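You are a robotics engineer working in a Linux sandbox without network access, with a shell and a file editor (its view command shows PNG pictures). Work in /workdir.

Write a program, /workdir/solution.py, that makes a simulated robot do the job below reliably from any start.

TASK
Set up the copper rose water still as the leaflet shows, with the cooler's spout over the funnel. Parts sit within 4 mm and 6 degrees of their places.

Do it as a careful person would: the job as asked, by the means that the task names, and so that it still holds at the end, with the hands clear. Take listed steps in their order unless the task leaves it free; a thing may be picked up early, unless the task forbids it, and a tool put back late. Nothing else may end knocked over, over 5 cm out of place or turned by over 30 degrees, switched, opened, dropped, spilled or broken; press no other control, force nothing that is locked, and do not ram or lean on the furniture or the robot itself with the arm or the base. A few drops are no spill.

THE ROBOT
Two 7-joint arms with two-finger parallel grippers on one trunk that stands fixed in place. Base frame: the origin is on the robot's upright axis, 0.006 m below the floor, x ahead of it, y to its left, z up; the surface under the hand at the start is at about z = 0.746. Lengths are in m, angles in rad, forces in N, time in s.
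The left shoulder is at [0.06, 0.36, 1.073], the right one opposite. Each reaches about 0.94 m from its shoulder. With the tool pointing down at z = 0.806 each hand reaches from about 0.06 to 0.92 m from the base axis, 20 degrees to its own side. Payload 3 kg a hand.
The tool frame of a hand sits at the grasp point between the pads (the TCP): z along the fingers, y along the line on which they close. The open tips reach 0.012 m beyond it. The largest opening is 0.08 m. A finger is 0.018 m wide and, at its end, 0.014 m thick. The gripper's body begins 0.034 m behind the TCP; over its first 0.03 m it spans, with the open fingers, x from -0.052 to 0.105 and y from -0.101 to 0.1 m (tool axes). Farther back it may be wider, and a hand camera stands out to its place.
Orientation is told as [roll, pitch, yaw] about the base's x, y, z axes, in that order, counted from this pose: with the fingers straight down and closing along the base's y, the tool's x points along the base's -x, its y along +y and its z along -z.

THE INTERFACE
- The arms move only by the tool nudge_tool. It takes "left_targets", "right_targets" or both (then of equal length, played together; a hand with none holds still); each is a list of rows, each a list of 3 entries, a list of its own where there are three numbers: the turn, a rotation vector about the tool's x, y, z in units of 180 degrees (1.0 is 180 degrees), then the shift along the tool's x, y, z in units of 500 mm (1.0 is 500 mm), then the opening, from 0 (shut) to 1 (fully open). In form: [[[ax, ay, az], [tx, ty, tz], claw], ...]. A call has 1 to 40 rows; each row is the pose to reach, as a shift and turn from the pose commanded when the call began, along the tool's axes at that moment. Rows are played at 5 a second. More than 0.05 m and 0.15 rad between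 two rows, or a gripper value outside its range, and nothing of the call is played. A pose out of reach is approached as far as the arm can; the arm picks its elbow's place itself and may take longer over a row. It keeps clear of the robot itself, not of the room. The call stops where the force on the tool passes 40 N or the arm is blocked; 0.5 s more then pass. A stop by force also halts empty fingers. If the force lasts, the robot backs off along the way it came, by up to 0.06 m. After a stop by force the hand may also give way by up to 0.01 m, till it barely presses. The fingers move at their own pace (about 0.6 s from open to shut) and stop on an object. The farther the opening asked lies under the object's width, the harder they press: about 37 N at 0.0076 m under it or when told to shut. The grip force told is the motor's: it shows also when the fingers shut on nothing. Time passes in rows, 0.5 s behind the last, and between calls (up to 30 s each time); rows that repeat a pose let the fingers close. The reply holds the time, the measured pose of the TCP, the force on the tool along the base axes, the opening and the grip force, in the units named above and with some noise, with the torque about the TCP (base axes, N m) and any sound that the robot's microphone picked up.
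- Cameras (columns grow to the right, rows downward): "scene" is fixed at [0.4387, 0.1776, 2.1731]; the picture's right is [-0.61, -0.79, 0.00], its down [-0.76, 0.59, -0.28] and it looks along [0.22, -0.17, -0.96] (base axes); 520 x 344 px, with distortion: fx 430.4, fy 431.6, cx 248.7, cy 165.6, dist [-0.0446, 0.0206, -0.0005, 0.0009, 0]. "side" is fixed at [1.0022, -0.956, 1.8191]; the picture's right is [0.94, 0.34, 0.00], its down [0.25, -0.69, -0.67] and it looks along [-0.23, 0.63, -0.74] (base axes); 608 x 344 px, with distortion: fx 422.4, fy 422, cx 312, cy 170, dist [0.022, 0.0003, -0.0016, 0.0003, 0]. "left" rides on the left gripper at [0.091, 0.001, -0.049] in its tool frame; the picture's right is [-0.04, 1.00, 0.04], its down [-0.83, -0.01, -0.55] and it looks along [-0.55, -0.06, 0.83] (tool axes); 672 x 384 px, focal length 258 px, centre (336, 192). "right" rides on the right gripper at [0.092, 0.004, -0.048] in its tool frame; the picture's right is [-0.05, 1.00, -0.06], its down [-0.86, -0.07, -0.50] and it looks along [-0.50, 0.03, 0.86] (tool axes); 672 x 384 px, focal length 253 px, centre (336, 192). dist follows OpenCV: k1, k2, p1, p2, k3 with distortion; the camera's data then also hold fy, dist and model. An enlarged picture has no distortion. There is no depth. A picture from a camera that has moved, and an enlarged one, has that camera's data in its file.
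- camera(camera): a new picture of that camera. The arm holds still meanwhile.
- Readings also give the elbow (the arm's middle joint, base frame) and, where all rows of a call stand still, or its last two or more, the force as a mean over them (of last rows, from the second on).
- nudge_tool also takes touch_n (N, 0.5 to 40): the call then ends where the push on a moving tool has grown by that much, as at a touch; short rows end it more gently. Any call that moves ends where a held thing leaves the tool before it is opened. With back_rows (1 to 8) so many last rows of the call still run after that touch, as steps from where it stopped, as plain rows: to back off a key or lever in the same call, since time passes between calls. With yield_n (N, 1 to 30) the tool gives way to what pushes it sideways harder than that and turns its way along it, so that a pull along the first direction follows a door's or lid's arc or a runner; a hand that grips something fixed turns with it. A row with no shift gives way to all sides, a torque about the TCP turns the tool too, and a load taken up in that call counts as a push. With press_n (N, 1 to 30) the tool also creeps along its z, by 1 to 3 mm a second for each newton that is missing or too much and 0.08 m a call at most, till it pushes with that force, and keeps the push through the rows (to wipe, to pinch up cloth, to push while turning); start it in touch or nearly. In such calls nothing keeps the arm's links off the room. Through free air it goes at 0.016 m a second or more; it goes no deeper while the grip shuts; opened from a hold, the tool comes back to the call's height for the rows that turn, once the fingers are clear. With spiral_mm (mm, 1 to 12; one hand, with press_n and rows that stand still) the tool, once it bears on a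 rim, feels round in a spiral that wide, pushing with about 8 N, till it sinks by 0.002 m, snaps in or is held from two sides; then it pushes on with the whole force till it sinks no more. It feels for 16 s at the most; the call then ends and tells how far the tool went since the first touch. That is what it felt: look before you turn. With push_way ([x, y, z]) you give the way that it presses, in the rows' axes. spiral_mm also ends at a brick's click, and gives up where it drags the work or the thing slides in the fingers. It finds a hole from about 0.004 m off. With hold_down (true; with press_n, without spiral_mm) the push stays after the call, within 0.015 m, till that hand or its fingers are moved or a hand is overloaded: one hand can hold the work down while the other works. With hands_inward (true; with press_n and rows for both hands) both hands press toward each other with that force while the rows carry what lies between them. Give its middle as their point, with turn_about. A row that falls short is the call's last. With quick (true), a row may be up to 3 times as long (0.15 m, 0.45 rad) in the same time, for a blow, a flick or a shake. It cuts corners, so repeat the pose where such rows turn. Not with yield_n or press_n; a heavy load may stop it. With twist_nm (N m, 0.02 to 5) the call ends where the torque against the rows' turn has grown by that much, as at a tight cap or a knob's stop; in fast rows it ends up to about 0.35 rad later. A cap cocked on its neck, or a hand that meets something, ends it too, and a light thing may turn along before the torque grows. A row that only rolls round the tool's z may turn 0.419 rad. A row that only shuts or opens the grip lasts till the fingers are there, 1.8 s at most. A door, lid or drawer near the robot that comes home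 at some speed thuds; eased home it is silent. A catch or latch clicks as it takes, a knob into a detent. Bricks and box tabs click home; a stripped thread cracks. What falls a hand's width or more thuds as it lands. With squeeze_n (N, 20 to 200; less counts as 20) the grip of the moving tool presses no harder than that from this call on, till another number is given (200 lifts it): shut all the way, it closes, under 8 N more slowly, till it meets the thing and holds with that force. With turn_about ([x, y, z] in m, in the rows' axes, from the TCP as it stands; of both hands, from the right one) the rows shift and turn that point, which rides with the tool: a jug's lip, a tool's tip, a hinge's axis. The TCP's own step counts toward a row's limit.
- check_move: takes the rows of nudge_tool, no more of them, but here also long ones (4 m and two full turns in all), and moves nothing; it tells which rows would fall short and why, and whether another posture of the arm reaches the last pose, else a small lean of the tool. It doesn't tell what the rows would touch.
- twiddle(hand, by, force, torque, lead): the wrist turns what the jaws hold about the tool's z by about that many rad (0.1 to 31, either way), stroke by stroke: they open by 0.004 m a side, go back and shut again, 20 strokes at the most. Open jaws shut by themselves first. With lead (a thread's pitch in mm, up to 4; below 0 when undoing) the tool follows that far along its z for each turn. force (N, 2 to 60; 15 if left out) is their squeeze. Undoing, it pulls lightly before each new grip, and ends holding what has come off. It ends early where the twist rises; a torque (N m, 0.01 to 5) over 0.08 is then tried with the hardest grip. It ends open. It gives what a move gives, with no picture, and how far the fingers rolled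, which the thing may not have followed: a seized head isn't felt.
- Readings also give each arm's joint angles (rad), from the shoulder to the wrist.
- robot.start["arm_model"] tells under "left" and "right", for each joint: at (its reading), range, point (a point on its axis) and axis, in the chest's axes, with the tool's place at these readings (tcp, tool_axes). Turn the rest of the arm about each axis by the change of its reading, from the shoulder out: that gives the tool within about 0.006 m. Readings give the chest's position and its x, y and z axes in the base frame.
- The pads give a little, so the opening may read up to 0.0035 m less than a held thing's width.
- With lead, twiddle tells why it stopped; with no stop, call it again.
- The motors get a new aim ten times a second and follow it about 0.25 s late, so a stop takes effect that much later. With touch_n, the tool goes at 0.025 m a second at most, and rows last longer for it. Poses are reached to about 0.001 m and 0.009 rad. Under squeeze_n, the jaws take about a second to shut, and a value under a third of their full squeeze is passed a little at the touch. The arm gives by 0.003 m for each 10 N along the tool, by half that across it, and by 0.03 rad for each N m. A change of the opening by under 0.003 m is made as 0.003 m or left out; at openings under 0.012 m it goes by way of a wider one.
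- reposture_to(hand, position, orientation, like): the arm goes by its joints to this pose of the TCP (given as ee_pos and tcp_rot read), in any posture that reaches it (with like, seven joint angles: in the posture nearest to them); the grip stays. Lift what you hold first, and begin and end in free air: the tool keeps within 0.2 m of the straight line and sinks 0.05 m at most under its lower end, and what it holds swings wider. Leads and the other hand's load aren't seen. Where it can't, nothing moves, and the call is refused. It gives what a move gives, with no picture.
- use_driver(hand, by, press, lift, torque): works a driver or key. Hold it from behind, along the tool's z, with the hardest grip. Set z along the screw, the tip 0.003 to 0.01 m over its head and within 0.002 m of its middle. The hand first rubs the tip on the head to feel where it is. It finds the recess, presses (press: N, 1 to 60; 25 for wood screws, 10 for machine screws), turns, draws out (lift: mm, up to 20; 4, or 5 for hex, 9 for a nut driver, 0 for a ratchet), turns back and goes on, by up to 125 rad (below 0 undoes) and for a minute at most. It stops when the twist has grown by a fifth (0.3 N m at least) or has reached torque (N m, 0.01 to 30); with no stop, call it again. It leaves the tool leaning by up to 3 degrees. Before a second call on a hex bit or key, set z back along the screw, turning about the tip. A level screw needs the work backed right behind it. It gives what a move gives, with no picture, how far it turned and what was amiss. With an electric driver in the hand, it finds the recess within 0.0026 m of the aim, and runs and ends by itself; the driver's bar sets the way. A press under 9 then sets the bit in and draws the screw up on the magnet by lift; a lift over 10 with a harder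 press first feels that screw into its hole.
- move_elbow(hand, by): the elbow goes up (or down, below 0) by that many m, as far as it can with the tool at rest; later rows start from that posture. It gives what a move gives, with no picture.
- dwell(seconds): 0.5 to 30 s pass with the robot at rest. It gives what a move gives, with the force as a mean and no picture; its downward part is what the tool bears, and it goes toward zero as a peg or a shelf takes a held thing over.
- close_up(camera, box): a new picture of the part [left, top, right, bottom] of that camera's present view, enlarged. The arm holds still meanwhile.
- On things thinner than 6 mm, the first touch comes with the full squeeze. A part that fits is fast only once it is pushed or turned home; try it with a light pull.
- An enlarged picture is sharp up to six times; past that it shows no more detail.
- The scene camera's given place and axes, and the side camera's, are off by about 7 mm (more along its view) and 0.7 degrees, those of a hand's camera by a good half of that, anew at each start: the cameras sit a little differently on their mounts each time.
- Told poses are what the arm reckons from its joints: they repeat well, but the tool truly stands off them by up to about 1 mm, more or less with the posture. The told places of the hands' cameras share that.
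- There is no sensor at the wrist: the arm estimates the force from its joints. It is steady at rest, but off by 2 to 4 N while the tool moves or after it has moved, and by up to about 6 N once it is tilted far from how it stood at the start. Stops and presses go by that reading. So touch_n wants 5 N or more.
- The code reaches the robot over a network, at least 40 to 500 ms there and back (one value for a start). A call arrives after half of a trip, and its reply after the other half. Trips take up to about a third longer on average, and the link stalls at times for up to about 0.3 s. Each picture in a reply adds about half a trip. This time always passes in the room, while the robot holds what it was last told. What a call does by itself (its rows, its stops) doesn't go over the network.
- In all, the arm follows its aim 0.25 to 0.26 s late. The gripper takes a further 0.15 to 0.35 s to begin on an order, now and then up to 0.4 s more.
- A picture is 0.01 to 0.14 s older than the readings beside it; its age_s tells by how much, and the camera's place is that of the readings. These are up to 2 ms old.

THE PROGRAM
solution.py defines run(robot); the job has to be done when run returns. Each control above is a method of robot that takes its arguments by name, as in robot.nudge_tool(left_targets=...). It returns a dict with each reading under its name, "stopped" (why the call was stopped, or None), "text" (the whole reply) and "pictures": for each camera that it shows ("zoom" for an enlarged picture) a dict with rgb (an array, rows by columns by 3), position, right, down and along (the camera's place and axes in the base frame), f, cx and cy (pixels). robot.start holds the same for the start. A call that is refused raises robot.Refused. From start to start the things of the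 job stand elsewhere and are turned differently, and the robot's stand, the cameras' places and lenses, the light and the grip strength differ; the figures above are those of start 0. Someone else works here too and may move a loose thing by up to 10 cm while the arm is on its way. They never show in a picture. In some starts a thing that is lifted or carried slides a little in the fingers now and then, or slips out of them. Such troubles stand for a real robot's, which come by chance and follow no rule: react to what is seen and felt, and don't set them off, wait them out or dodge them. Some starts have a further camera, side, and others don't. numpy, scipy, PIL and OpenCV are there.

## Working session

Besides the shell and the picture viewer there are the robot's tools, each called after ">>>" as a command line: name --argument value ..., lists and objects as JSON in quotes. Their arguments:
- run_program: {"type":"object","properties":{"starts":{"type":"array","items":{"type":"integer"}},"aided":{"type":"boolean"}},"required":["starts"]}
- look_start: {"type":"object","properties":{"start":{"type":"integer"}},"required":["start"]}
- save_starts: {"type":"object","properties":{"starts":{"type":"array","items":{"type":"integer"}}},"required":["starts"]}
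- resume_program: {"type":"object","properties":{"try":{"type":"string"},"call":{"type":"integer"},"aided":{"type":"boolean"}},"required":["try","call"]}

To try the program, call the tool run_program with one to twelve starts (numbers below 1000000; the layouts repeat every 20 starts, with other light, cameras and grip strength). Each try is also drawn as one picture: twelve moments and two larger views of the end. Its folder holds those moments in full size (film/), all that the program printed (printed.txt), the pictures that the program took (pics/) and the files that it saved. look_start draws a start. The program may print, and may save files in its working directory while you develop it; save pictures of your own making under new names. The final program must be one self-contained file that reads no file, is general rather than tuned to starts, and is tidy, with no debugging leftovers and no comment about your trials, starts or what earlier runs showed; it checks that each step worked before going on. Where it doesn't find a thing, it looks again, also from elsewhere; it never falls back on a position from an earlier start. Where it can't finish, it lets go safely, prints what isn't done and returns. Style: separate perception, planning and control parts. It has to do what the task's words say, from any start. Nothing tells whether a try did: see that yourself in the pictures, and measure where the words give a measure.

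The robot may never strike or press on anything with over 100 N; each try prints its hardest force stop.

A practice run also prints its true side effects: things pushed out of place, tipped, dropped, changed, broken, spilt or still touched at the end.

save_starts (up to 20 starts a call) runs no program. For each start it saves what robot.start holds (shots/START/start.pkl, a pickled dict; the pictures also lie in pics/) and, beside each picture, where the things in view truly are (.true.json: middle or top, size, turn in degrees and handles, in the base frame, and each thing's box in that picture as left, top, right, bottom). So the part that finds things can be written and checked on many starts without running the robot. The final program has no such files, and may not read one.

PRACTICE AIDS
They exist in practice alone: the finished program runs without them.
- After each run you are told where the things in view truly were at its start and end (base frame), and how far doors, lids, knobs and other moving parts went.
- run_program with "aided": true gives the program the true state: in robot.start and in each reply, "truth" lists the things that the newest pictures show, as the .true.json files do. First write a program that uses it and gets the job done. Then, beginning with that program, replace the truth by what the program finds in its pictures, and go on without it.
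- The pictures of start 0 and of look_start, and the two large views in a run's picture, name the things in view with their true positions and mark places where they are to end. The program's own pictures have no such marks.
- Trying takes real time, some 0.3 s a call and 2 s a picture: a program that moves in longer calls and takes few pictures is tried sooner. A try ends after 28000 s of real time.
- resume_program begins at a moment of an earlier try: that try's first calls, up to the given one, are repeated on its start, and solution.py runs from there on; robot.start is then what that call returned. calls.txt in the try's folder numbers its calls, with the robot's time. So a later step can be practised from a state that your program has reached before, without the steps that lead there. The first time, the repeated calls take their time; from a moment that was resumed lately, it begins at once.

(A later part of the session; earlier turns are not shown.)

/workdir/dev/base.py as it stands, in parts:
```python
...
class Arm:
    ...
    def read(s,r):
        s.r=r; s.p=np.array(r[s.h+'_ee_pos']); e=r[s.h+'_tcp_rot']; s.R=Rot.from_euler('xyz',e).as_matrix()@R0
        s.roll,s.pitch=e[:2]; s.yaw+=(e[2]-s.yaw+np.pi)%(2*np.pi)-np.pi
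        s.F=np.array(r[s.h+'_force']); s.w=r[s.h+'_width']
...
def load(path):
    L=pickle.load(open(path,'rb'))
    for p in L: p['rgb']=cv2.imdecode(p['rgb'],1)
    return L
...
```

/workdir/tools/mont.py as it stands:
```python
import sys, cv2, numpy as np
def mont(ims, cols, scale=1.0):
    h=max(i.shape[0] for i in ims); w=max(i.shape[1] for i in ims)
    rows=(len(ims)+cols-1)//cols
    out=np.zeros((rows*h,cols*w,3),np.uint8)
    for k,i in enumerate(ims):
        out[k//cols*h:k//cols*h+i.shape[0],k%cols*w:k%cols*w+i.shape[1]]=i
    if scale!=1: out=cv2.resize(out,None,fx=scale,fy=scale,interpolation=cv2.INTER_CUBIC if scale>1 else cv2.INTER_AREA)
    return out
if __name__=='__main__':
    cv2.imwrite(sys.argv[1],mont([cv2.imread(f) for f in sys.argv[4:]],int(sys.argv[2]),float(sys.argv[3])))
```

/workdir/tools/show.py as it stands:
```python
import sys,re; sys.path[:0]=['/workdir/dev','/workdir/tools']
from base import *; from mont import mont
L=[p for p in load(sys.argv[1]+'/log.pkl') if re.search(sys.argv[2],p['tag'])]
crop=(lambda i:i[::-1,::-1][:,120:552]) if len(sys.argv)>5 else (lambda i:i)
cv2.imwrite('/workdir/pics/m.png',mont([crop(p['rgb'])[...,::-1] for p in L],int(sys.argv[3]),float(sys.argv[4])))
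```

```bash
cd /workdir; sed -n 3,24p runs/006_start0/moves.txt | cut -c1-170; python tools/show.py runs/006_start0 '^(side|under|own) ' 6 0.75 c
```

```text
left [ 0.5229 -0.0054  1.1122] yaw -0.75 pitch -1.02 sw 6 el [0.1279, 0.346, 1.3919] q [1.618, -0.108, -0.981, 2.524, -0.136, -0.337, -0.005] F [2.2 1.  1. ]
right [ 0.6327 -0.3421  0.9455] yaw 0.00 pitch -0.25 sw 0 el [0.1921, -0.357, 1.3719] q [0.016, 0.159, 0.016, 2.306, -0.026, 0.426, 0.052] F [ 0.  -0.4  2.3]
right [ 0.7232 -0.3908  0.9639] yaw 1.50 pitch -0.00 sw -5 el [0.272, -0.3897, 1.3198] q [-0.209, 0.463, 0.187, 1.716, -0.096, 0.974, -1.491] F [-0.8 -0.2  1. ]
right [ 0.682  -0.3361  0.9653] yaw 3.00 pitch 0.51 sw -7 el [0.2119, -0.3808, 1.361] q [-0.288, 0.237, 0.283, 2.238, -0.625, 0.209, -2.447] F [0.4 0.8 1.7]
right [ 0.6205 -0.2502  0.9995] yaw 1.50 pitch -0.00 sw -3 el [0.1889, -0.3479, 1.3731] q [-0.093, 0.155, 0.293, 2.072, -0.052, 0.929, -1.269] F [ 0.6 -0.7  3.4]
right [ 0.7243 -0.325   0.9999] yaw 1.57 pitch 0.00 sw -6 el [0.2652, -0.3711, 1.327] q [-0.148, 0.428, 0.234, 1.679, -0.113, 1.047, -1.449] F [-0.2 -0.6  2. ]
right [ 0.7246 -0.3237  0.8369] yaw 1.57 pitch 0.00 sw -8 el [0.319, -0.3762, 1.271] q [-0.122, 0.667, 0.195, 1.747, -0.182, 0.742, -1.403] F [-0.3 -1.2  0.9]
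right [ 0.725  -0.3236  0.8305] yaw 1.57 pitch 0.00 sw -8 el [0.322, -0.3759, 1.268] q [-0.12, 0.681, 0.194, 1.744, -0.185, 0.731, -1.401] F [-0.8  0.9  3.4]
right [ 0.7253 -0.3235  0.9997] yaw 1.57 pitch 0.00 sw -6 el [0.2669, -0.3713, 1.3259] q [-0.15, 0.436, 0.241, 1.665, -0.119, 1.061, -1.442] F [-0.4 -0.3  1.9]
right [ 0.6849 -0.1589  1.1084] yaw 2.40 pitch -0.00 sw -9 el [0.2391, -0.3349, 1.345] q [-0.059, 0.344, 0.442, 1.546, -0.148, 1.285, -1.997] F [0.5 0.2 1. ]
right [ 0.7045 -0.1764  1.1117] yaw 2.39 pitch -0.50 sw -18 el [0.315, -0.3581, 1.2769] q [-0.141, 0.663, 0.482, 1.075, 0.134, 1.723, -2.101] F [ 0.7 -0.7  0.8]
right [ 0.7113 -0.1555  1.1089] yaw 0.82 pitch -0.00 sw -6 el [0.258, -0.316, 1.3291] q [0.129, 0.419, 0.223, 1.407, -0.094, 1.325, -0.461] F [0.1 0.1 2.3]
right [ 0.7238 -0.3237  0.9996] yaw 1.57 pitch -0.00 sw -6 el [0.265, -0.372, 1.3269] q [-0.152, 0.429, 0.241, 1.677, -0.112, 1.051, -1.45] F [-0.1  0.1  0.4]
right [ 0.725  -0.3235  0.8607] yaw 1.57 pitch -0.00 sw -8 el [0.3112, -0.376, 1.281] q [-0.131, 0.628, 0.208, 1.744, -0.169, 0.791, -1.415] F [-0.5 -1.   1.9]
right [ 0.7249 -0.3244  0.8307] yaw 1.57 pitch -0.00 sw -8 el [0.3219, -0.3769, 1.2669] q [-0.126, 0.682, 0.197, 1.74, -0.182, 0.74, -1.408] F [ 1.7 -0.2  2.4]
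right [ 0.7233 -0.3231  1.0006] yaw 1.57 pitch -0.00 sw -6 el [0.264, -0.372, 1.328] q [-0.159, 0.426, 0.248, 1.682, -0.113, 1.047, -1.447] F [ 0.1 -0.2  3. ]
right [ 0.5506 -0.3007  1.0297] yaw 0.00 pitch -0.00 sw 1 el [0.1058, -0.348, 1.396] q [-0.065, -0.113, 0.182, 2.313, 0.026, 0.937, 0.101] F [-0.1 -0.6  0.9]
left [ 0.5235 -0.006   1.1134] yaw -0.75 pitch -1.02 sw 6 el [0.128, 0.3449, 1.3919] q [1.614, -0.108, -0.977, 2.52, -0.138, -0.332, -0.003] F [3.  1.1 1. ]
right [ 0.7898 -0.3612  0.9754] yaw 0.00 pitch -0.25 sw -4 el [0.2909, -0.374, 1.3039] q [-0.099, 0.531, 0.113, 1.646, -0.086, 0.721, 0.044] F [-0.4 -0.1  0.9]
right [ 0.8294 -0.4099  0.994 ] yaw 1.50 pitch 0.00 sw -16 el [0.3489, -0.406, 1.2181] q [-0.248, 0.866, 0.33, 0.99, -0.257, 1.319, -1.463] F [-0.6  0.1  1.5]
right [ 0.8391 -0.3543  0.995 ] yaw 3.00 pitch 0.50 sw -22 el [0.305, -0.421, 1.2801] q [-0.398, 0.651, 0.492, 1.571, -0.66, 0.55, -2.569] F [-1.  -0.4  0.5]
right [ 0.6205 -0.2513  1.    ] yaw 1.50 pitch 0.00 sw -4 el [0.1889, -0.3551, 1.3729] q [-0.239, 0.161, 0.443, 2.073, -0.087, 0.927, -1.25] F [-1.2 -0.4  0.5]
```

View /workdir/pics/m.png

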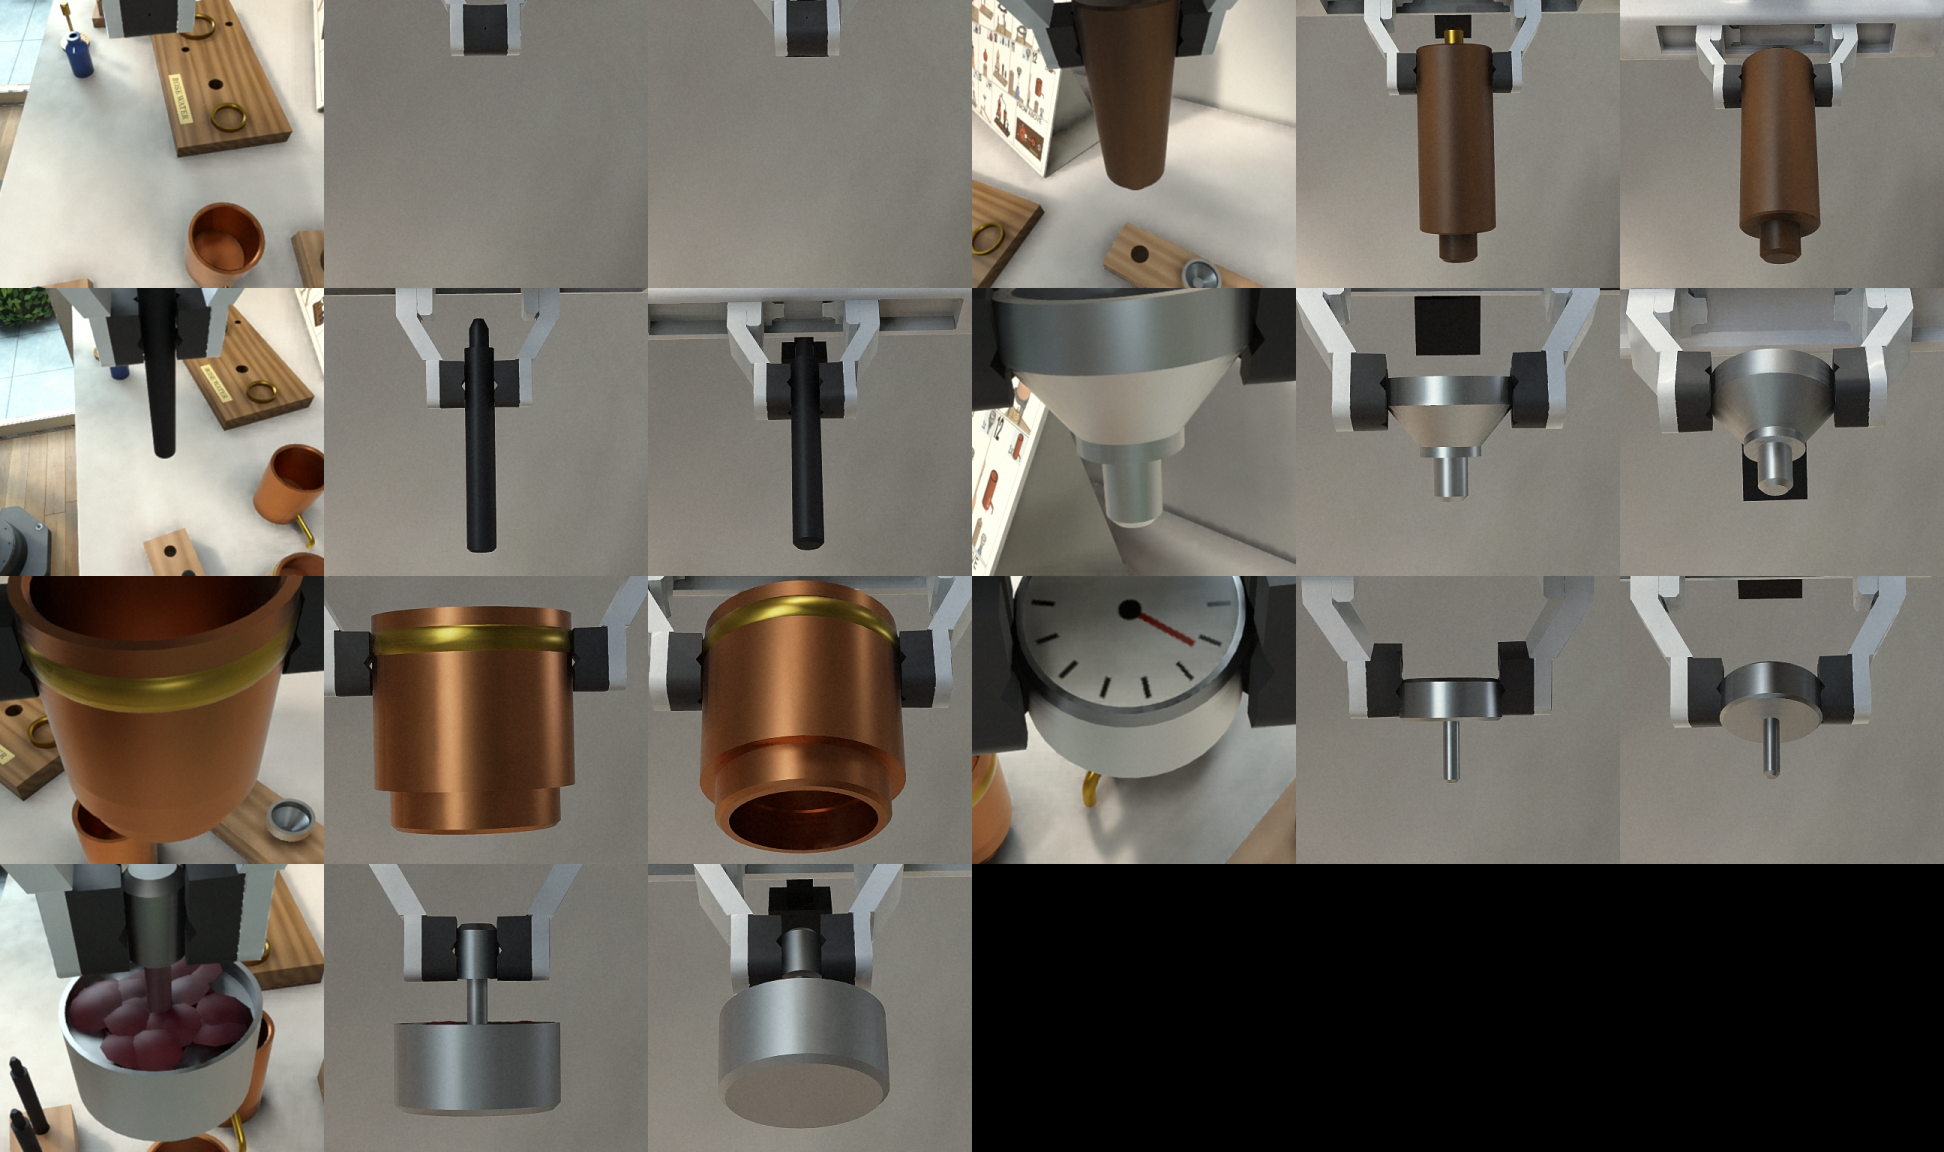

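```bash
cd /workdir; python - <<'E'
import sys,re; sys.path[:0]=['/workdir/dev','/workdir/tools']
from base import *; from mont import mont
L=load('runs/005_start0/log.pkl')
on=[p for p in L if p['tag'].startswith('on ')]
S=[p for p in on[2::3] if not re.search('burner|plate|leg',p['tag'])]+[p for p in on[0::3] if re.search('ring|cooler|pipe',p['tag'])]+[p for p in L if p['tag'] in('side2 swan neck pipe','own copper cooler')]
cv2.imwrite('pics/m.png',mont([p['rgb'][::-1,::-1][:,120:552,::-1] for p in S],6,.75))
E
```

```text
(no output)
```

View /workdir/pics/m.png

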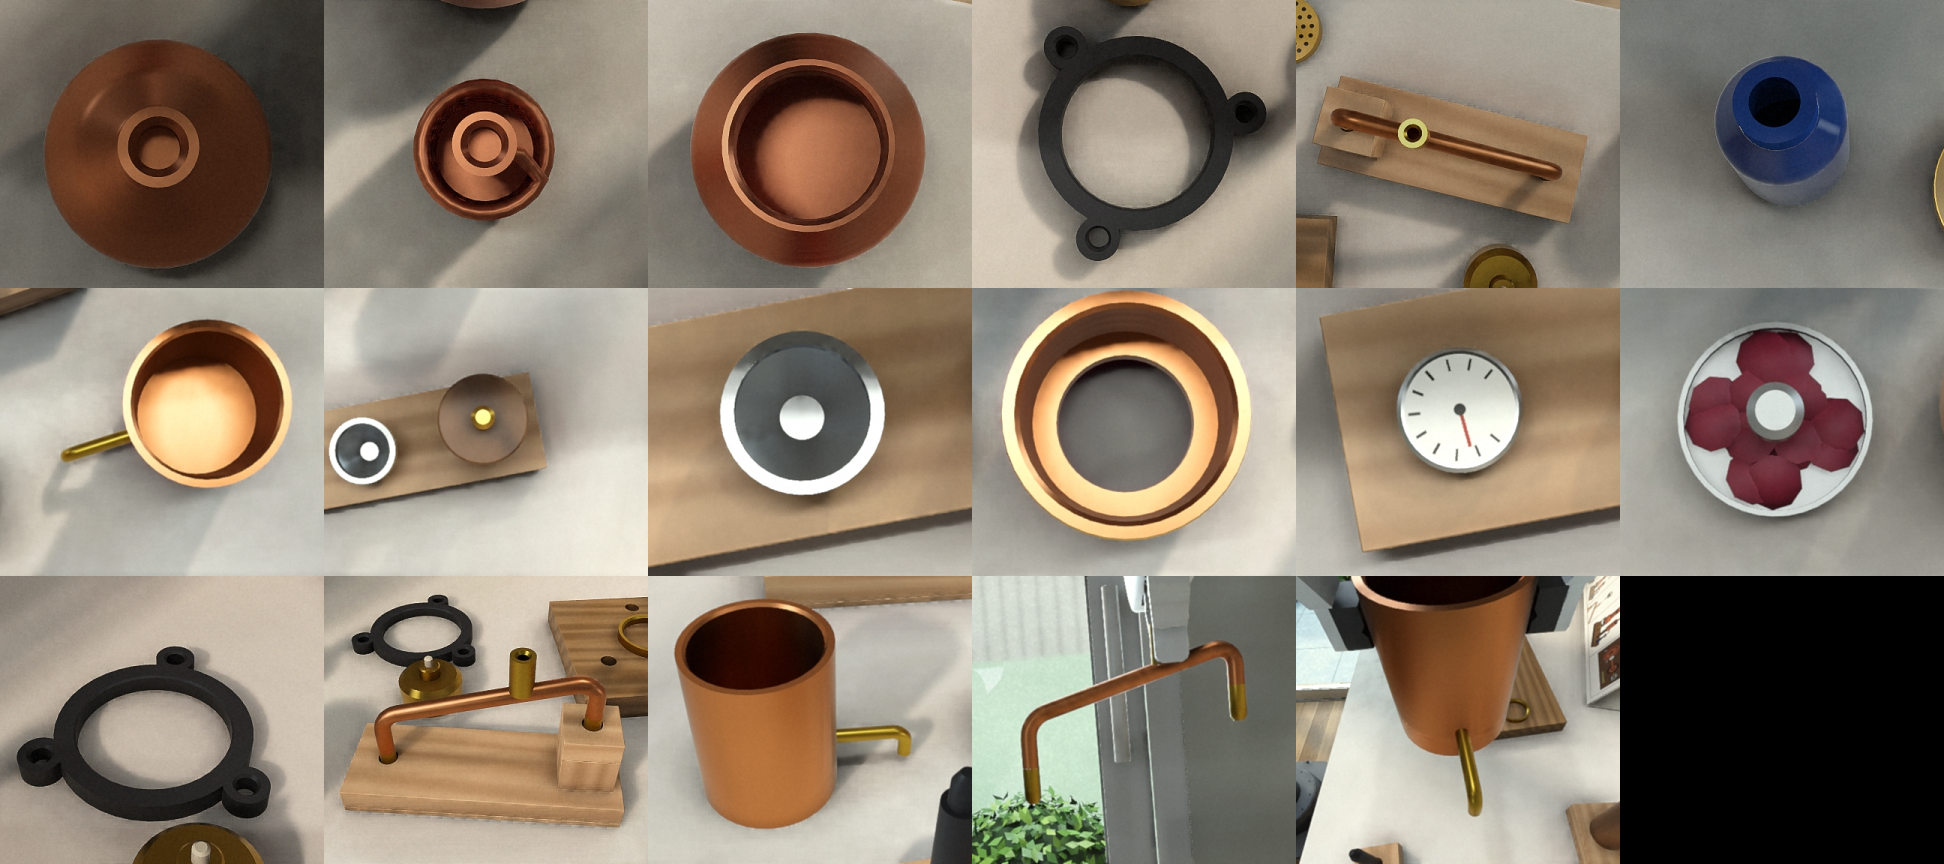

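```bash
cd /workdir; mkdir -p src; cat > src/00_head.py <<'E'
"""Builds the copper rose water still from its loose parts, in the leaflet's order.

The file has four parts: models of the things, perception, planning and control.
Lengths are in metres, except in the tables of dimensions, which are in millimetres.
A pose is a 4 x 4 matrix in the robot's base frame.
"""
import itertools
from dataclasses import dataclass, field, replace
from functools import cached_property

import cv2
import numpy as np
from scipy import ndimage
from scipy.spatial.transform import Rotation

MM = 0.001
DEG = np.pi / 180
UP = np.array([0.0, 0.0, 1.0])


def frame(origin=(0, 0, 0), yaw=0.0):
    """The upright pose at origin, turned by yaw."""
    pose = np.eye(4)
    pose[:2, :2] = [[np.cos(yaw), -np.sin(yaw)], [np.sin(yaw), np.cos(yaw)]]
    pose[:3, 3] = origin
    return pose


def displaced(pose, shift, turn=None):
    """The pose shifted, and turned about its own origin, along the base axes."""
    pose = pose.copy()
    pose[:3, 3] += shift
    if turn is not None:
        pose[:3, :3] = Rotation.from_rotvec(turn).as_matrix() @ pose[:3, :3]
    return pose


def inverse(pose):
    return np.linalg.inv(pose)


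def carry(pose, points):
    """Points given in a pose's frame, in the base frame."""
    return np.asarray(points) @ pose[:3, :3].T + pose[:3, 3]


def norm(vectors):
    return np.linalg.norm(vectors, axis=-1)


def unit(vectors):
    return vectors / (norm(vectors)[..., None] + 1e-12)


def wrap(angle, period=2 * np.pi):
    return (angle + period / 2) % period - period / 2


def yaw_of(pose):
    return np.arctan2(pose[1, 0], pose[0, 0])


def tilt_of(pose):
    return np.arccos(np.clip(pose[2, 2], -1, 1))


def grid(*axes):
    """All combinations of the axes' values, one a row."""
    return np.stack(np.meshgrid(*axes, indexing="ij"), -1).reshape(-1, len(axes))
E
cat > src/10_solids.py <<'E'
# ======================================================================================
# Models: solids
# ======================================================================================
# Each solid tells the edges that it shows to an eye (points, directions, and whether
# an edge is an outline rather than a crease) and how far points lie outside it.


def line_edge(start, end, step, outline):
    count = max(1, int(norm(end - start) / step + 0.37))
    share = (np.arange(count)[:, None] + 0.5) / count
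    return (start + share * (end - start), np.tile(unit(end - start), (count, 1)),
            np.full(count, outline))


def circle_edge(centre, radius, step):
    count = max(10, int(2 * np.pi * radius / step))
    angle = (np.arange(count) + 0.5) * 2 * np.pi / count
    outward = np.stack([np.cos(angle), np.sin(angle), np.zeros(count)], 1)
    return centre + radius * outward, np.cross(UP, outward), outward


def joined(edges):
    return tuple(np.concatenate(column) for column in zip(*edges))


class Lathe:
    """A turned solid, given by its closed (radius, height) section, anticlockwise."""

    def __init__(self, section, at=(0, 0)):
        self.section = np.array(section, float) * MM
        self.at = np.array([*at, 0.0]) * MM
        radius = self.section[:, 0].max()
        self.low = self.at + [-radius, -radius, self.section[:, 1].min()]
        self.high = self.at + [radius, radius, self.section[:, 1].max()]

    def edges(self, eye, step):
        sides = unit(np.roll(self.section, -1, 0) - self.section)
        toward = eye - self.at
        bearing, away = np.arctan2(toward[1], toward[0]), norm(toward[:2]) + 1e-9
        found = []
        for i, (radius, height) in enumerate(self.section):
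            if radius == 0:
                continue
            points, along, outward = circle_edge(self.at + height * UP, radius, step)
            front = [np.sum((eye - points) * (dz * outward - dr * UP), 1) > 0
                     for dr, dz in (sides[i - 1], sides[i])]
            outline = front[0] != front[1]
            keep = outline | (front[0] & (sides[i - 1] @ sides[i] < 0.74))
            found.append((points[keep], along[keep], outline[keep]))
            dr, dz = sides[i]
            graze = (radius + dr / dz * (toward[2] - height)) / away if abs(dz) > 0.05 else 1
            if abs(graze) < 1:
                ends = self.section[[i, (i + 1) % len(sides)]]
                for angle in bearing + np.arccos(graze) * np.array([-1, 1]):
                    line = self.at + ends @ [[np.cos(angle), np.sin(angle), 0], UP]
                    found.append(line_edge(*line, step, True))
        return joined(found)

    @cached_property
    def _distance_table(self):
        cell, rim = 0.2 * MM, 15
        corners = (self.section - [0, self.low[2]]) / cell + [0, rim]
        solid = np.zeros(corners.max(0).astype(int)[::-1] + rim, np.uint8)
        cv2.fillPoly(solid, [np.round(corners).astype(np.int32)], 1)
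        table = ndimage.distance_transform_edt(1 - solid) - ndimage.distance_transform_edt(solid)
        return (table + solid) * cell, cell, rim

    def distance(self, points):
        table, cell, rim = self._distance_table
        column = np.hypot(points[..., 0] - self.at[0], points[..., 1] - self.at[1]) / cell
        row = (points[..., 2] - self.low[2]) / cell + rim
        return table[np.clip(row + 0.5, 0, table.shape[0] - 1).astype(int),
                     np.minimum(column + 0.5, table.shape[1] - 1).astype(int)]


class Block:
    """A wooden block with round holes (x, y, radius) in its top."""

    def __init__(self, low, high, holes=()):
        self.low, self.high = np.array(low, float) * MM, np.array(high, float) * MM
        self.holes = np.array(holes, float) * MM

    def edges(self, eye, step):
        bounds = np.array([self.low, self.high])
        front = np.array([eye < self.low, eye > self.high])
        found = []
        for axis, i, j in itertools.product(range(3), (0, 1), (0, 1)):
            u, v = (axis + 1) % 3, (axis + 2) % 3
            if front[i, u] or front[j, v]:
                line = bounds.copy()
                line[:, u], line[:, v] = bounds[i, u], bounds[j, v]
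                found.append(line_edge(*line, step, front[i, u] != front[j, v]))
        for x, y, radius in self.holes:
            points, along, _ = circle_edge(np.array([x, y, self.high[2]]), radius, step)
            found.append((points, along, np.ones(len(points), bool)))
        return joined(found)

    def distance(self, points):
        return np.maximum(self.low - points, points - self.high).max(-1)


class Tube:
    """A round tube along a path of (x, z) points."""

    def __init__(self, path, radius):
        self.path = np.insert(np.array(path, float), 1, 0, axis=1) * MM
        self.radius = radius * MM
        self.low = self.path.min(0) - self.radius * (1 - UP)
        self.high = self.path.max(0) + self.radius

    def edges(self, eye, step):
        found = []
        for start, end in zip(self.path, self.path[1:]):
            aside = self.radius * unit(np.cross(end - start, eye - start))
            found += [line_edge(start + s, end + s, step, True) for s in (aside, -aside)]
        return joined(found)

    def distance(self, points):
        gaps = []
        for start, run in zip(self.path, np.diff(self.path, axis=0)):
            share = np.clip((points - start) @ run / (run @ run), 0, 1)
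            gaps.append(norm(points - start - share[..., None] * run))
        return np.min(gaps, 0) - self.radius


class Shape:
    """Solids that belong together. The origin is on the upright axis, at the foot."""

    def __init__(self, *solids):
        self.solids = solids
        self.low = np.min([solid.low for solid in solids], 0)
        self.high = np.max([solid.high for solid in solids], 0)

    def edges(self, eye, step):
        return joined(solid.edges(eye, step) for solid in self.solids)

    def hides(self, points, eye):
        """Which of the points the shape hides from the eye."""
        hidden = np.zeros(len(points), bool)
        ray = unit(eye - points) + 1e-12
        for solid in self.solids:
            cuts = np.array([(solid.low - points) / ray, (solid.high - points) / ray])
            enter, leave = np.maximum(cuts.min(0).max(1), 0), cuts.max(0).min(1)
            test = np.flatnonzero((leave > enter + 0.3 * MM) & ~hidden)
            depth = enter[test, None] + (leave - enter)[test, None] * np.linspace(0, 1, 48) ** 1.4
            walk = points[test, None] + depth[..., None] * ray[test, None]
            hidden[test] = (solid.distance(walk) < -0.3 * MM).any(1)
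        return hidden

    @cached_property
    def filling(self):
        """Points spread evenly through the shape."""
        points = grid(*(np.arange(a + MM, b, 2 * MM) for a, b in zip(self.low, self.high)))
        return points[np.min([solid.distance(points) for solid in self.solids], 0) <= 0]


@dataclass(frozen=True, eq=False)
class Body:
    """A shape at a pose and a scale."""
    shape: Shape
    pose: np.ndarray
    scale: float = 1.0

    def at(self, pose):
        return replace(self, pose=pose)

    def outer(self, points):
        return carry(self.pose, np.asarray(points) * self.scale)

    def inner(self, points):
        return (points - self.pose[:3, 3]) @ self.pose[:3, :3] / self.scale

    @property
    def origin(self):
        return self.pose[:3, 3]

    @property
    def corners(self):
        return self.outer(grid(*zip(self.shape.low, self.shape.high)))

    @property
    def middle(self):
        return self.outer((self.shape.low + self.shape.high) / 2)

    def visible_edges(self, eye, step, others=()):
        """The edges that an eye sees past the other bodies, in the shape's frame."""
        edges = self.shape.edges(self.inner(eye), step)
        for body in (self, *others):
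            hidden = body.shape.hides(body.inner(self.outer(edges[0])), body.inner(eye))
            edges = tuple(column[~hidden] for column in edges)
        return edges
E
cat > src/30_fit.py <<'E'
# ======================================================================================
# Perception: pictures, and fitting models to their edges
# ======================================================================================


class View:
    """A picture with its camera's pose (x right, y down, z ahead)."""
    DIRECTIONS = 12

    def __init__(self, picture, mount=np.eye(4), screens=()):
        axes = np.stack([picture["right"], picture["down"], picture["along"]], 1)
        self.told = frame(picture["position"])
        self.told[:3, :3] = Rotation.from_matrix(axes).as_matrix()
        self.pose = self.told @ mount
        self.rgb = np.ascontiguousarray(picture["rgb"], np.uint8)
        self.size = np.array(self.rgb.shape[1::-1])
        self.focal = picture["f"]
        self.centre = np.array([picture["cx"], picture["cy"]]) - 0.5
        self.screens = tuple(screens)
        self._responses = {}

    @property
    def eye(self):
        return self.pose[:3, 3]

    def project(self, points, pose=None):
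        pose = self.pose if pose is None else pose
        local = (points - pose[:3, 3]) @ pose[:3, :3]
        return self.centre + self.focal * local[..., :2] / np.maximum(local[..., 2:], 1e-3)

    def shows(self, pixels, margin=2):
        return np.all((pixels >= margin) & (pixels <= self.size - 1 - margin), -1)

    def pixel_size(self, point):
        """How long a pixel is at the point's depth."""
        return max((point - self.eye) @ self.pose[:3, 2], 0.03) / self.focal

    @cached_property
    def tones(self):
        """Lightness and two colour differences, on a log scale that evens out shadows."""
        red, green, blue = cv2.split(np.log(cv2.GaussianBlur(
            self.rgb.astype(np.float32), (0, 0), 0.7) + 40))
        return cv2.merge([(red + green + blue) / 3, 1.5 * (red - green), (red + green) / 2 - blue])

    def response(self, slack):
        """For each direction, how clearly an edge passes within slack pixels (0 to 1)."""
        if slack not in self._responses:
            tones = cv2.GaussianBlur(self.tones, (0, 0), 0.3 + 0.3 * slack)
            dx, dy = (cv2.Sobel(tones, -1, *order, scale=1 / 8) for order in ((1, 0), (0, 1)))
            cos, sin = (dx * dx - dy * dy).sum(2), (2 * dx * dy).sum(2)
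            power = np.hypot(cos, sin) + 1e-12
            clarity = power / (power + (0.04 / (1 + 0.25 * slack)) ** 2)
            spread = cv2.getStructuringElement(cv2.MORPH_ELLIPSE, (2 * slack + 1,) * 2)
            maps = []
            for angle in np.arange(self.DIRECTIONS, dtype=np.float32) * 2 * np.pi / self.DIRECTIONS:
                agree = np.maximum(cos * np.cos(angle) + sin * np.sin(angle), 0) / power
                maps.append(cv2.GaussianBlur(cv2.dilate(clarity * agree ** 4, spread),
                                             (0, 0), 0.3 + 0.5 * slack))
            self._responses[slack] = np.array(maps, np.float16)
        return self._responses[slack]

    def trace(self, body, step, others=()):
        """A body's visible edges: points of its shape, pixels, normals and outline flags."""
        points, along, outline = body.visible_edges(self.eye, step, (*self.screens, *others))
        pixels = self.project(body.outer(points))
        run = self.project(body.outer(points + 0.1 * MM * along)) - pixels
        return points, pixels, unit(run[:, ::-1] * [1, -1]), outline


class EdgeMatch:
    """A body's edge points in one view, each with the picture's edges that pass near it."""

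    def __init__(self, view, body, reach, others=()):
        self.view, self.pixel = view, view.pixel_size(body.middle)
        span = int(reach / self.pixel) + 4
        traced = view.trace(body, np.clip(5 * self.pixel, MM, 4 * MM), others)
        keep = view.shows(traced[1], 4)
        self.points, self.pixels, self.normals, self.outline = (c[keep] for c in traced)
        self.offsets = self.strengths = np.zeros((0, 1))
        if keep.any():
            self._find_edges(span)

    def _find_edges(self, span):
        steps = np.arange(-span - 2, span + 3)
        across = self.pixels[:, None] + steps[:, None] * self.normals[:, None]
        beside = self.normals[:, None, ::-1] * [1, -1]
        profile = np.mean([cv2.remap(self.view.tones, (across + k * beside).astype(np.float32),
                                     None, cv2.INTER_LINEAR, borderMode=cv2.BORDER_REPLICATE)
                           for k in (-2, -1, 0, 1, 2)], 0)
        slope = norm(profile[:, 2:] - profile[:, :-2]) / 2
        before, here, after = slope[:, :-2], slope[:, 1:-1], slope[:, 2:]
        peaks = np.where((here > before) & (here >= after) & (here > 0.010), here, 0)
        place = steps[2:-2] + 0.5 * (before - after) / np.minimum(before - 2 * here + after, -1e-9)
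        best = np.argsort(-peaks, 1)[:, :6]
        peaks = np.take_along_axis(peaks, best, 1)
        self.strengths = peaks ** 2 / (peaks ** 2 + 0.022 ** 2)
        self.offsets = np.where(peaks > 0, np.take_along_axis(place, best, 1), 1e3)

    def shift(self, body, camera=None):
        """How far each point has moved along its normal, in pixels."""
        moved = self.view.project(body.outer(self.points), camera) - self.pixels
        return np.sum(moved * self.normals, 1)

    def nearest(self, shift, tolerance):
        """For each point, the way to its likeliest edge in pixels, and the trust in it."""
        gaps = self.offsets - shift[:, None]
        trust = self.strengths * np.exp(-0.5 * (gaps / max(tolerance / self.pixel, 0.9)) ** 2)
        rows, best = np.arange(len(gaps)), trust.argmax(1)
        return gaps[rows, best], trust[rows, best]


def fit_edges(views, model, spread, reach, others=()):
    """Finds the parameters with which a model's edges lie on those of the pictures.

    model(parameters, view) gives a body and the camera's pose; spread tells how far each
    parameter may be from zero. Returns the parameters, their standard errors, and the
    share of the outline that was found.
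    """
    spread = np.asarray(spread, float)
    free = np.diag(spread)[spread > 0]
    values, normal, found = np.zeros(len(free)), np.eye(len(free)), []
    for tolerance in np.geomspace(max(reach / 2, 0.4 * MM), 0.25 * MM, 4):
        matches = [EdgeMatch(view, _as_seen(view, *model(values @ free, view)), 3 * tolerance,
                             others) for view in views]
        for _ in range(6):
            normal, pull, found = np.eye(len(free)), -values, []
            for match in matches:
                shifts = [match.shift(*model((values + nudge) @ free, match.view))
                          for nudge in (0, *0.01 * np.eye(len(free)))]
                slopes = (np.array(shifts[1:]) - shifts[0]) / 0.01
                gaps, trust = match.nearest(shifts[0], tolerance)
                weight = trust * np.where(match.outline, 1, 0.4)
                weight /= max(tolerance / match.pixel, 1.0) ** 2 * 4
                normal += (slopes * weight) @ slopes.T
                pull = pull + slopes @ (weight * gaps)
                found.append(match.nearest(shifts[0], 0.5 * MM)[1][match.outline])
            values = values + np.linalg.solve(normal, pull)
    found = np.concatenate(found)
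    errors = np.sqrt(np.diag(np.linalg.inv(normal))) @ free
    return values @ free, errors, found.sum() / max(len(found), 20)


def _as_seen(view, body, camera):
    """The body that looks in the view as the given one would look from the given camera."""
    return body.at(view.pose @ inverse(camera) @ body.pose)


def fit_body(views, body, shift, turn, reach=2 * MM, others=(), pivot=None):
    """Refines a body's pose; shift and turn tell how far off it may be along a pivot's axes.

    Returns the body and the share of its outline that was found.
    """
    pivot = frame(body.origin) if pivot is None else pivot
    local = inverse(pivot) @ body.pose

    def model(values, view):
        return body.at(pivot @ displaced(np.eye(4), values[:3], values[3:]) @ local), view.pose

    values, _, quality = fit_edges(views, model, [*shift, *turn], reach, others)
    return model(values, views[0])[0], quality


def fit_mount(views, board):
    """Finds how a hand's camera truly sits, from views of the board at several angles.

    Returns the correction to the told camera pose, the board and the share of edges found.
    """
    def unpack(values):
        pose = displaced(board.pose, values[:3], values[3] * UP)
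        return (displaced(np.eye(4), values[5:8], values[8:]),
                Body(board.shape, pose, board.scale + values[4]))

    def model(values, view):
        mount, body = unpack(values)
        return body, view.told @ mount

    spread = [0.01, 0.01, 0.01, 0.05, 0.03] + [0.004] * 3 + [0.006] * 3
    values, _, quality = fit_edges(views, model, spread, 10 * MM)
    return *unpack(values), quality
E
cat > dev/core.py <<'E'
import sys,glob,pickle,re; sys.path[:0]=['/workdir/dev','/workdir/tools']
for _f in sorted(glob.glob('/workdir/src/*.py')): exec(compile(open(_f).read(),_f,'exec'))
from mont import mont
np.set_printoptions(precision=2,suppress=True,linewidth=170)
def load(path):
    L=pickle.load(open(path,'rb'))
    for p in L: p['rgb']=cv2.imdecode(p['rgb'],1)
    return L
def draw(view,bodies,others=(),k=1,im=None):
    im=cv2.resize(view.rgb[...,::-1],None,fx=k,fy=k,interpolation=cv2.INTER_CUBIC) if im is None else im
    for b in bodies:
        _,px,_,o=view.trace(b,max(MM,5*view.pixel_size(b.middle)/k),[x for x in others if x is not b])
        for p,f in zip(px[view.shows(px)],o[view.shows(px)]): cv2.circle(im,tuple(np.round(((p+.5)*k-.5)*16).astype(int)),13,(0,255,0) if f else (255,255,0),-1,cv2.LINE_AA,4)
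    return im
def fit_dims(make,d0,groups,reach=2*MM,sd=1.0,shift=(3e-3,)*3,turn=(.02,)*3):
    """groups: list of [views, pose]; each has its own free pose. d in mm."""
    d=np.array(d0,float); d0=d.copy(); n=len(d); X=np.zeros((len(groups),6)); sp=np.r_[shift,turn]+1e-9
    for tol in np.r_[np.geomspace(reach/2,.25*MM,7),.25*MM,.25*MM]:
        for it in range(2):
            S=make(d); Sd=[make(d+1e-4*e) for e in np.eye(n)]
            N=np.diag(np.r_[np.ones(n)/np.square(sd),np.tile(1/sp**2,len(groups))]); g=-N@np.r_[d-d0,X.ravel()]; Q=[]
            for gi,(views,pose,scale) in enumerate(groups):
                B=lambda x,S=S: Body(S,displaced(pose,x[:3],x[3:]),scale); b=B(X[gi])
                for v in views:
                    m=EdgeMatch(v,b,3*tol); step=np.clip(5*m.pixel,MM,4*MM); eye=b.inner(v.eye)
                    if not len(m.points): continue
                    allp=S.edges(eye,step)[0]; from scipy.spatial import cKDTree
                    J=np.zeros((len(m.points),len(g)))
                    for j,s in enumerate(Sd):
                        q=s.edges(eye,step)[0]; dist,idx=cKDTree(q).query(m.points)
                        J[:,j]=np.where(dist<5e-6,np.sum((v.project(b.outer(q[idx]))-m.pixels)*m.normals,1)/1e-4,0)
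                    for j in range(6): J[:,n+gi*6+j]=m.shift(B(X[gi]+1e-6*np.eye(6)[j]))/1e-6
                    gap,tr=m.nearest(np.zeros(len(J)),tol); w=tr*np.where(m.outline,1,.4)/max(tol/m.pixel,1)**2/2
                    N+=(J.T*w)@J; g+=J.T@(w*gap); Q.append(m.nearest(np.zeros(len(J)),.5*MM)[1][m.outline].mean())
            dx=np.linalg.solve(N,g); d+=dx[:n]; X+=dx[n:].reshape(-1,6)
    S=make(d)
    return d,np.sqrt(np.diag(np.linalg.inv(N)))[:n],[Body(S,displaced(p,x[:3],x[3:]),sc) for (_,p,sc),x in zip(groups,X)],np.array(Q)
E
cat > dev/board.py <<'E'
from core import *
def make(d):
    x0,x1,w,h,rl,hl,px,ph,fx,b0,b1,bh,f0,f1=d
    holes=[(rl*np.cos(a),rl*np.sin(a),hl) for a in np.radians([90,210,330])]+[(px,0,ph)]
    return Shape(Block((x0,-w,-h),(x1,w,0),holes),Lathe([(b0,0),(b1,0),(b1,bh),(b0,bh)]),Lathe([(f0,0),(f1,0),(f1,bh),(f0,bh)],(fx,0)))
d0=[-78,212,67,18,51,6.5,123,10.2,186,26,29.5,7,18.5,22]
if __name__=='__main__':
    L=load('runs/004_start0/log.pkl')
    V=[View(p) for p in L if p['tag']=='cal' and p['cam']=='right']
    def back(v,px,z):
        r=v.pose[:3,:3]@np.r_[(np.array(px)-v.centre)/v.focal,1]; return v.eye+r*(z-v.eye[2])/r[2]
    a=back(V[7],((1129-1008)*2,(677-576)*2),.77); b=back(V[7],((1274-1008)*2,(648-576)*2),.77); print(a,b,norm(a-b))
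    pose=frame([*a[:2],.764],np.arctan2(*(b-a)[1::-1]))
    d,sd,B,Q=fit_dims(make,d0,[([v],pose,1) for v in V],reach=12*MM,sd=4)
    print(d,sd,Q,sep='\n')
    cv2.imwrite('pics/m.png',mont([draw(v,[b]) for v,b in list(zip(V,B))[1::6]],2))
    for h in('right','left'):
        V=[View(p) for p in L if p['tag']=='cal' and p['cam']==h]
        M,b,q=fit_mount(V,Body(make(d),pose)); print(h,M[:3,3]*1e3,Rotation.from_matrix(M[:3,:3]).as_rotvec()*1e3,b.origin*1e3,yaw_of(b.pose)/DEG,b.scale,q)
        for v in V:
            v.pose=v.told@M; c,q=fit_body([v],b,[.003]*3,[.01]*3,4*MM,pivot=frame(b.middle))
            print((c.middle-b.middle)*1e3,Rotation.from_matrix(c.pose[:3,:3]@b.pose[:3,:3].T).as_rotvec()*1e3,round(q,2))
E
time python dev/board.py
```

```text
[ 0.8  -0.    0.77] [ 0.81 -0.18  0.77] 0.18047086298638645
[-72.52 211.24  67.09   7.34  50.09   5.56 120.68   7.84 182.76  25.34  25.96   4.9   19.93  20.5 ]
[0.23 0.62 0.2  0.23 0.18 0.08 0.4  0.14 0.54 0.09 0.09 0.12 0.1  0.1 ]
[0.48 0.52 0.51 0.43 0.75 0.74 0.69 0.71 0.76 0.47 0.56]
right [-0.89 -2.63 -1.95] [ 5.32 -0.78 -1.31] [803.87  -1.59 766.89] -85.41391520165104 0.9995336605005488 0.6147169048350842
[-0.23 -0.37 -0.45] [ 5.81 -5.27  4.2 ] 0.59
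[ 0.42 -0.19 -0.33] [-1.11  0.02  0.46] 0.6
[-0.16 -0.81 -0.27] [ 8.31 -7.3   3.22] 0.6
[ 1.17 -0.34 -0.7 ] [8.63 5.53 5.47] 0.69
[-0.11 -1.29  0.66] [4.2  2.5  1.41] 0.75
[-0.   -1.11  0.59] [5.31 2.   1.52] 0.75
[0.04 0.71 0.43] [-6.28  1.28  0.02] 0.7
[-0.01  0.34 -0.2 ] [-1.94 -2.24 -0.45] 0.72
[-0.11 -1.19  0.91] [ 1.63 -0.09  0.43] 0.76
[ 1.1  -0.41 -1.09] [ 0.13  5.48 -0.76] 0.67
[ 0.15 -0.01 -0.22] [ 6.05 -1.37  1.63] 0.7
left [1.18 4.18 0.03] [ 1.7  -2.54  5.08] [805.7   -0.48 768.98] -85.924781142603 0.9976456220186419 0.6347094261809516
[-0.13 -0.09 -0.13] [ 3.11 -5.32  4.24] 0.6
[-0.08 -0.3  -0.03] [ 0.13  2.18 -0.63] 0.61
[ 0.14 -0.54 -0.46] [ 3.49 -3.93  2.69] 0.59
[-0.05  0.67  0.74] [1.3  3.76 0.17] 0.68
[0.01 0.3  0.47] [ 0.43  4.55 -0.3 ] 0.72
[0.05 0.42 0.37] [ 0.6   4.44 -0.53] 0.73
[0.02 0.28 0.33] [ 0.54  4.   -0.47] 0.72
[-0.    0.12  0.31] [ 0.69  4.2  -0.85] 0.72
[-0.27  0.01  0.27] [4.23 0.73 0.56] 0.71
[-0.03 -0.43  0.02] [ 4.25 -4.16  2.94] 0.62
[-0.21 -0.25  0.02] [ 4.93 -3.54  3.  ] 0.62
real	0m6.631s
user	0m11.313s
sys	0m0.144s
```

View /workdir/pics/m.png

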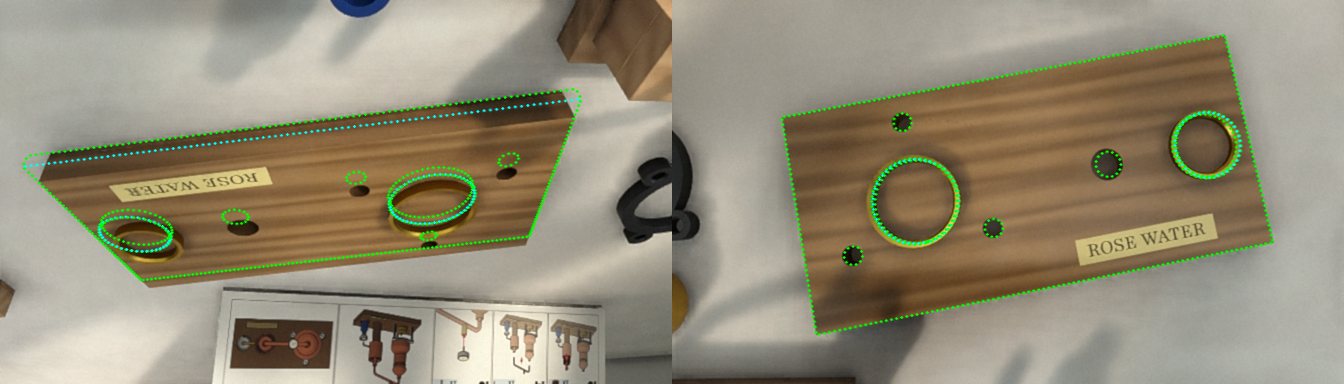

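```bash
cd /workdir; python - <<'E'
s=open('dev/board.py').read()
s=s[:s.index("d0=[")]+'''d0=[-73,211,67,22,51.5,6.8,122.5,10,184,24.5,28.5,7,17.5,21.5]
if __name__=='__main__':
    L=load('runs/004_start0/log.pkl')
    V=[View(p) for p in L if p['tag']=='cal' and p['cam']=='right']
    pose=frame([.804,-.0015,.768],-85.5*DEG); d=d0
    for it in range(3):
        M,b,q=fit_mount(V,Body(make(d),pose)); pose=b.pose; d=np.array(d)*b.scale
        for v in V: v.pose=v.told@M
        d,sd,B,Q=fit_dims(make,d,[([v],pose,1) for v in V],reach=2.5*MM,sd=2,shift=[.001]*3,turn=[.003]*3)
        print(d)
    print(sd,Q,sep='\\n')
    cv2.imwrite('pics/m.png',mont([draw(v,[b]) for v,b in list(zip(V,B))[1::6]],2))
'''+s[s.index("    for h in('right'"):]
open('dev/board.py','w').write(s)
E
time python dev/board.py
```

```text
[-71.11 209.33  66.47  20.4   49.61   5.53 119.19   9.49 181.15  23.81  27.34   5.9   18.89  20.95]
[-71.07 209.38  66.48  20.32  49.58   5.53 119.14   9.48 181.14  23.82  27.31   6.01  19.05  20.94]
[-71.13 209.59  66.54  20.33  49.62   5.53 119.25   9.49 181.31  23.85  27.34   6.02  19.07  20.96]
[0.1  0.23 0.07 0.15 0.09 0.05 0.15 0.06 0.2  0.05 0.05 0.09 0.06 0.07]
[0.86 0.85 0.84 0.84 0.89 0.88 0.88 0.86 0.82 0.85 0.85]
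right [-0.82 -2.67  0.46] [ 4.84 -1.08 -2.68] [803.63  -1.59 767.29] -85.34414230065629 0.9996615292527813 0.8050053766140488
[ 0.05 -0.06 -0.33] [2.33 1.72 0.65] 0.86
[ 0.11 -0.32 -0.23] [-0.26  1.62 -0.04] 0.85
[ 0.14 -0.3  -0.19] [2.91 0.66 0.46] 0.84
[-0.02 -0.25  0.5 ] [ 0.99  1.06 -0.12] 0.84
[-0.21 -0.33  0.37] [2.4  0.93 0.83] 0.89
[-0.13 -0.11  0.29] [ 2.31 -0.58  1.17] 0.88
[0.09 0.18 0.24] [0.87 4.01 0.48] 0.89
[ 0.06  0.04 -0.01] [0.78 0.9  0.61] 0.86
[-0.11 -0.64  0.61] [2.29 0.4  0.25] 0.82
[ 0.06 -0.2  -0.08] [5.1  4.24 1.61] 0.86
[ 0.32  0.09 -0.33] [5.73 3.26 1.86] 0.85
left [0.45 0.01 0.32] [-5.52 -3.17  3.65] [804.46  -1.05 767.18] -85.82677629776859 1.007824944283155 0.8252557646260292
[-0.13  0.16  0.44] [ 0.66 -3.53  0.61] 0.86
[-0.03 -0.39  0.15] [ 1.04 -3.36 -1.28] 0.87
[-0.17  0.02  0.08] [ 0.4  -2.52  0.54] 0.86
[ 0.43 -0.23 -0.6 ] [-0.54 -1.79  1.03] 0.84
[-0.01 -0.08 -0.03] [1.55 1.18 1.18] 0.85
[ 0.03  0.05 -0.1 ] [1.8  1.57 1.02] 0.86
[ 0.03 -0.08 -0.19] [1.74 0.96 0.79] 0.85
[ 0.03 -0.08 -0.09] [1.98 1.73 0.81] 0.86
[-0.01 -0.01 -0.24] [ 2.58  1.59 -1.01] 0.88
[ 0.1  -0.09 -0.  ] [ 0.37 -3.7  -0.31] 0.85
[-0.14  0.07  0.04] [ 1.01 -3.48 -0.26] 0.85
real	0m15.945s
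user	0m29.282s
sys	0m0.084s
```

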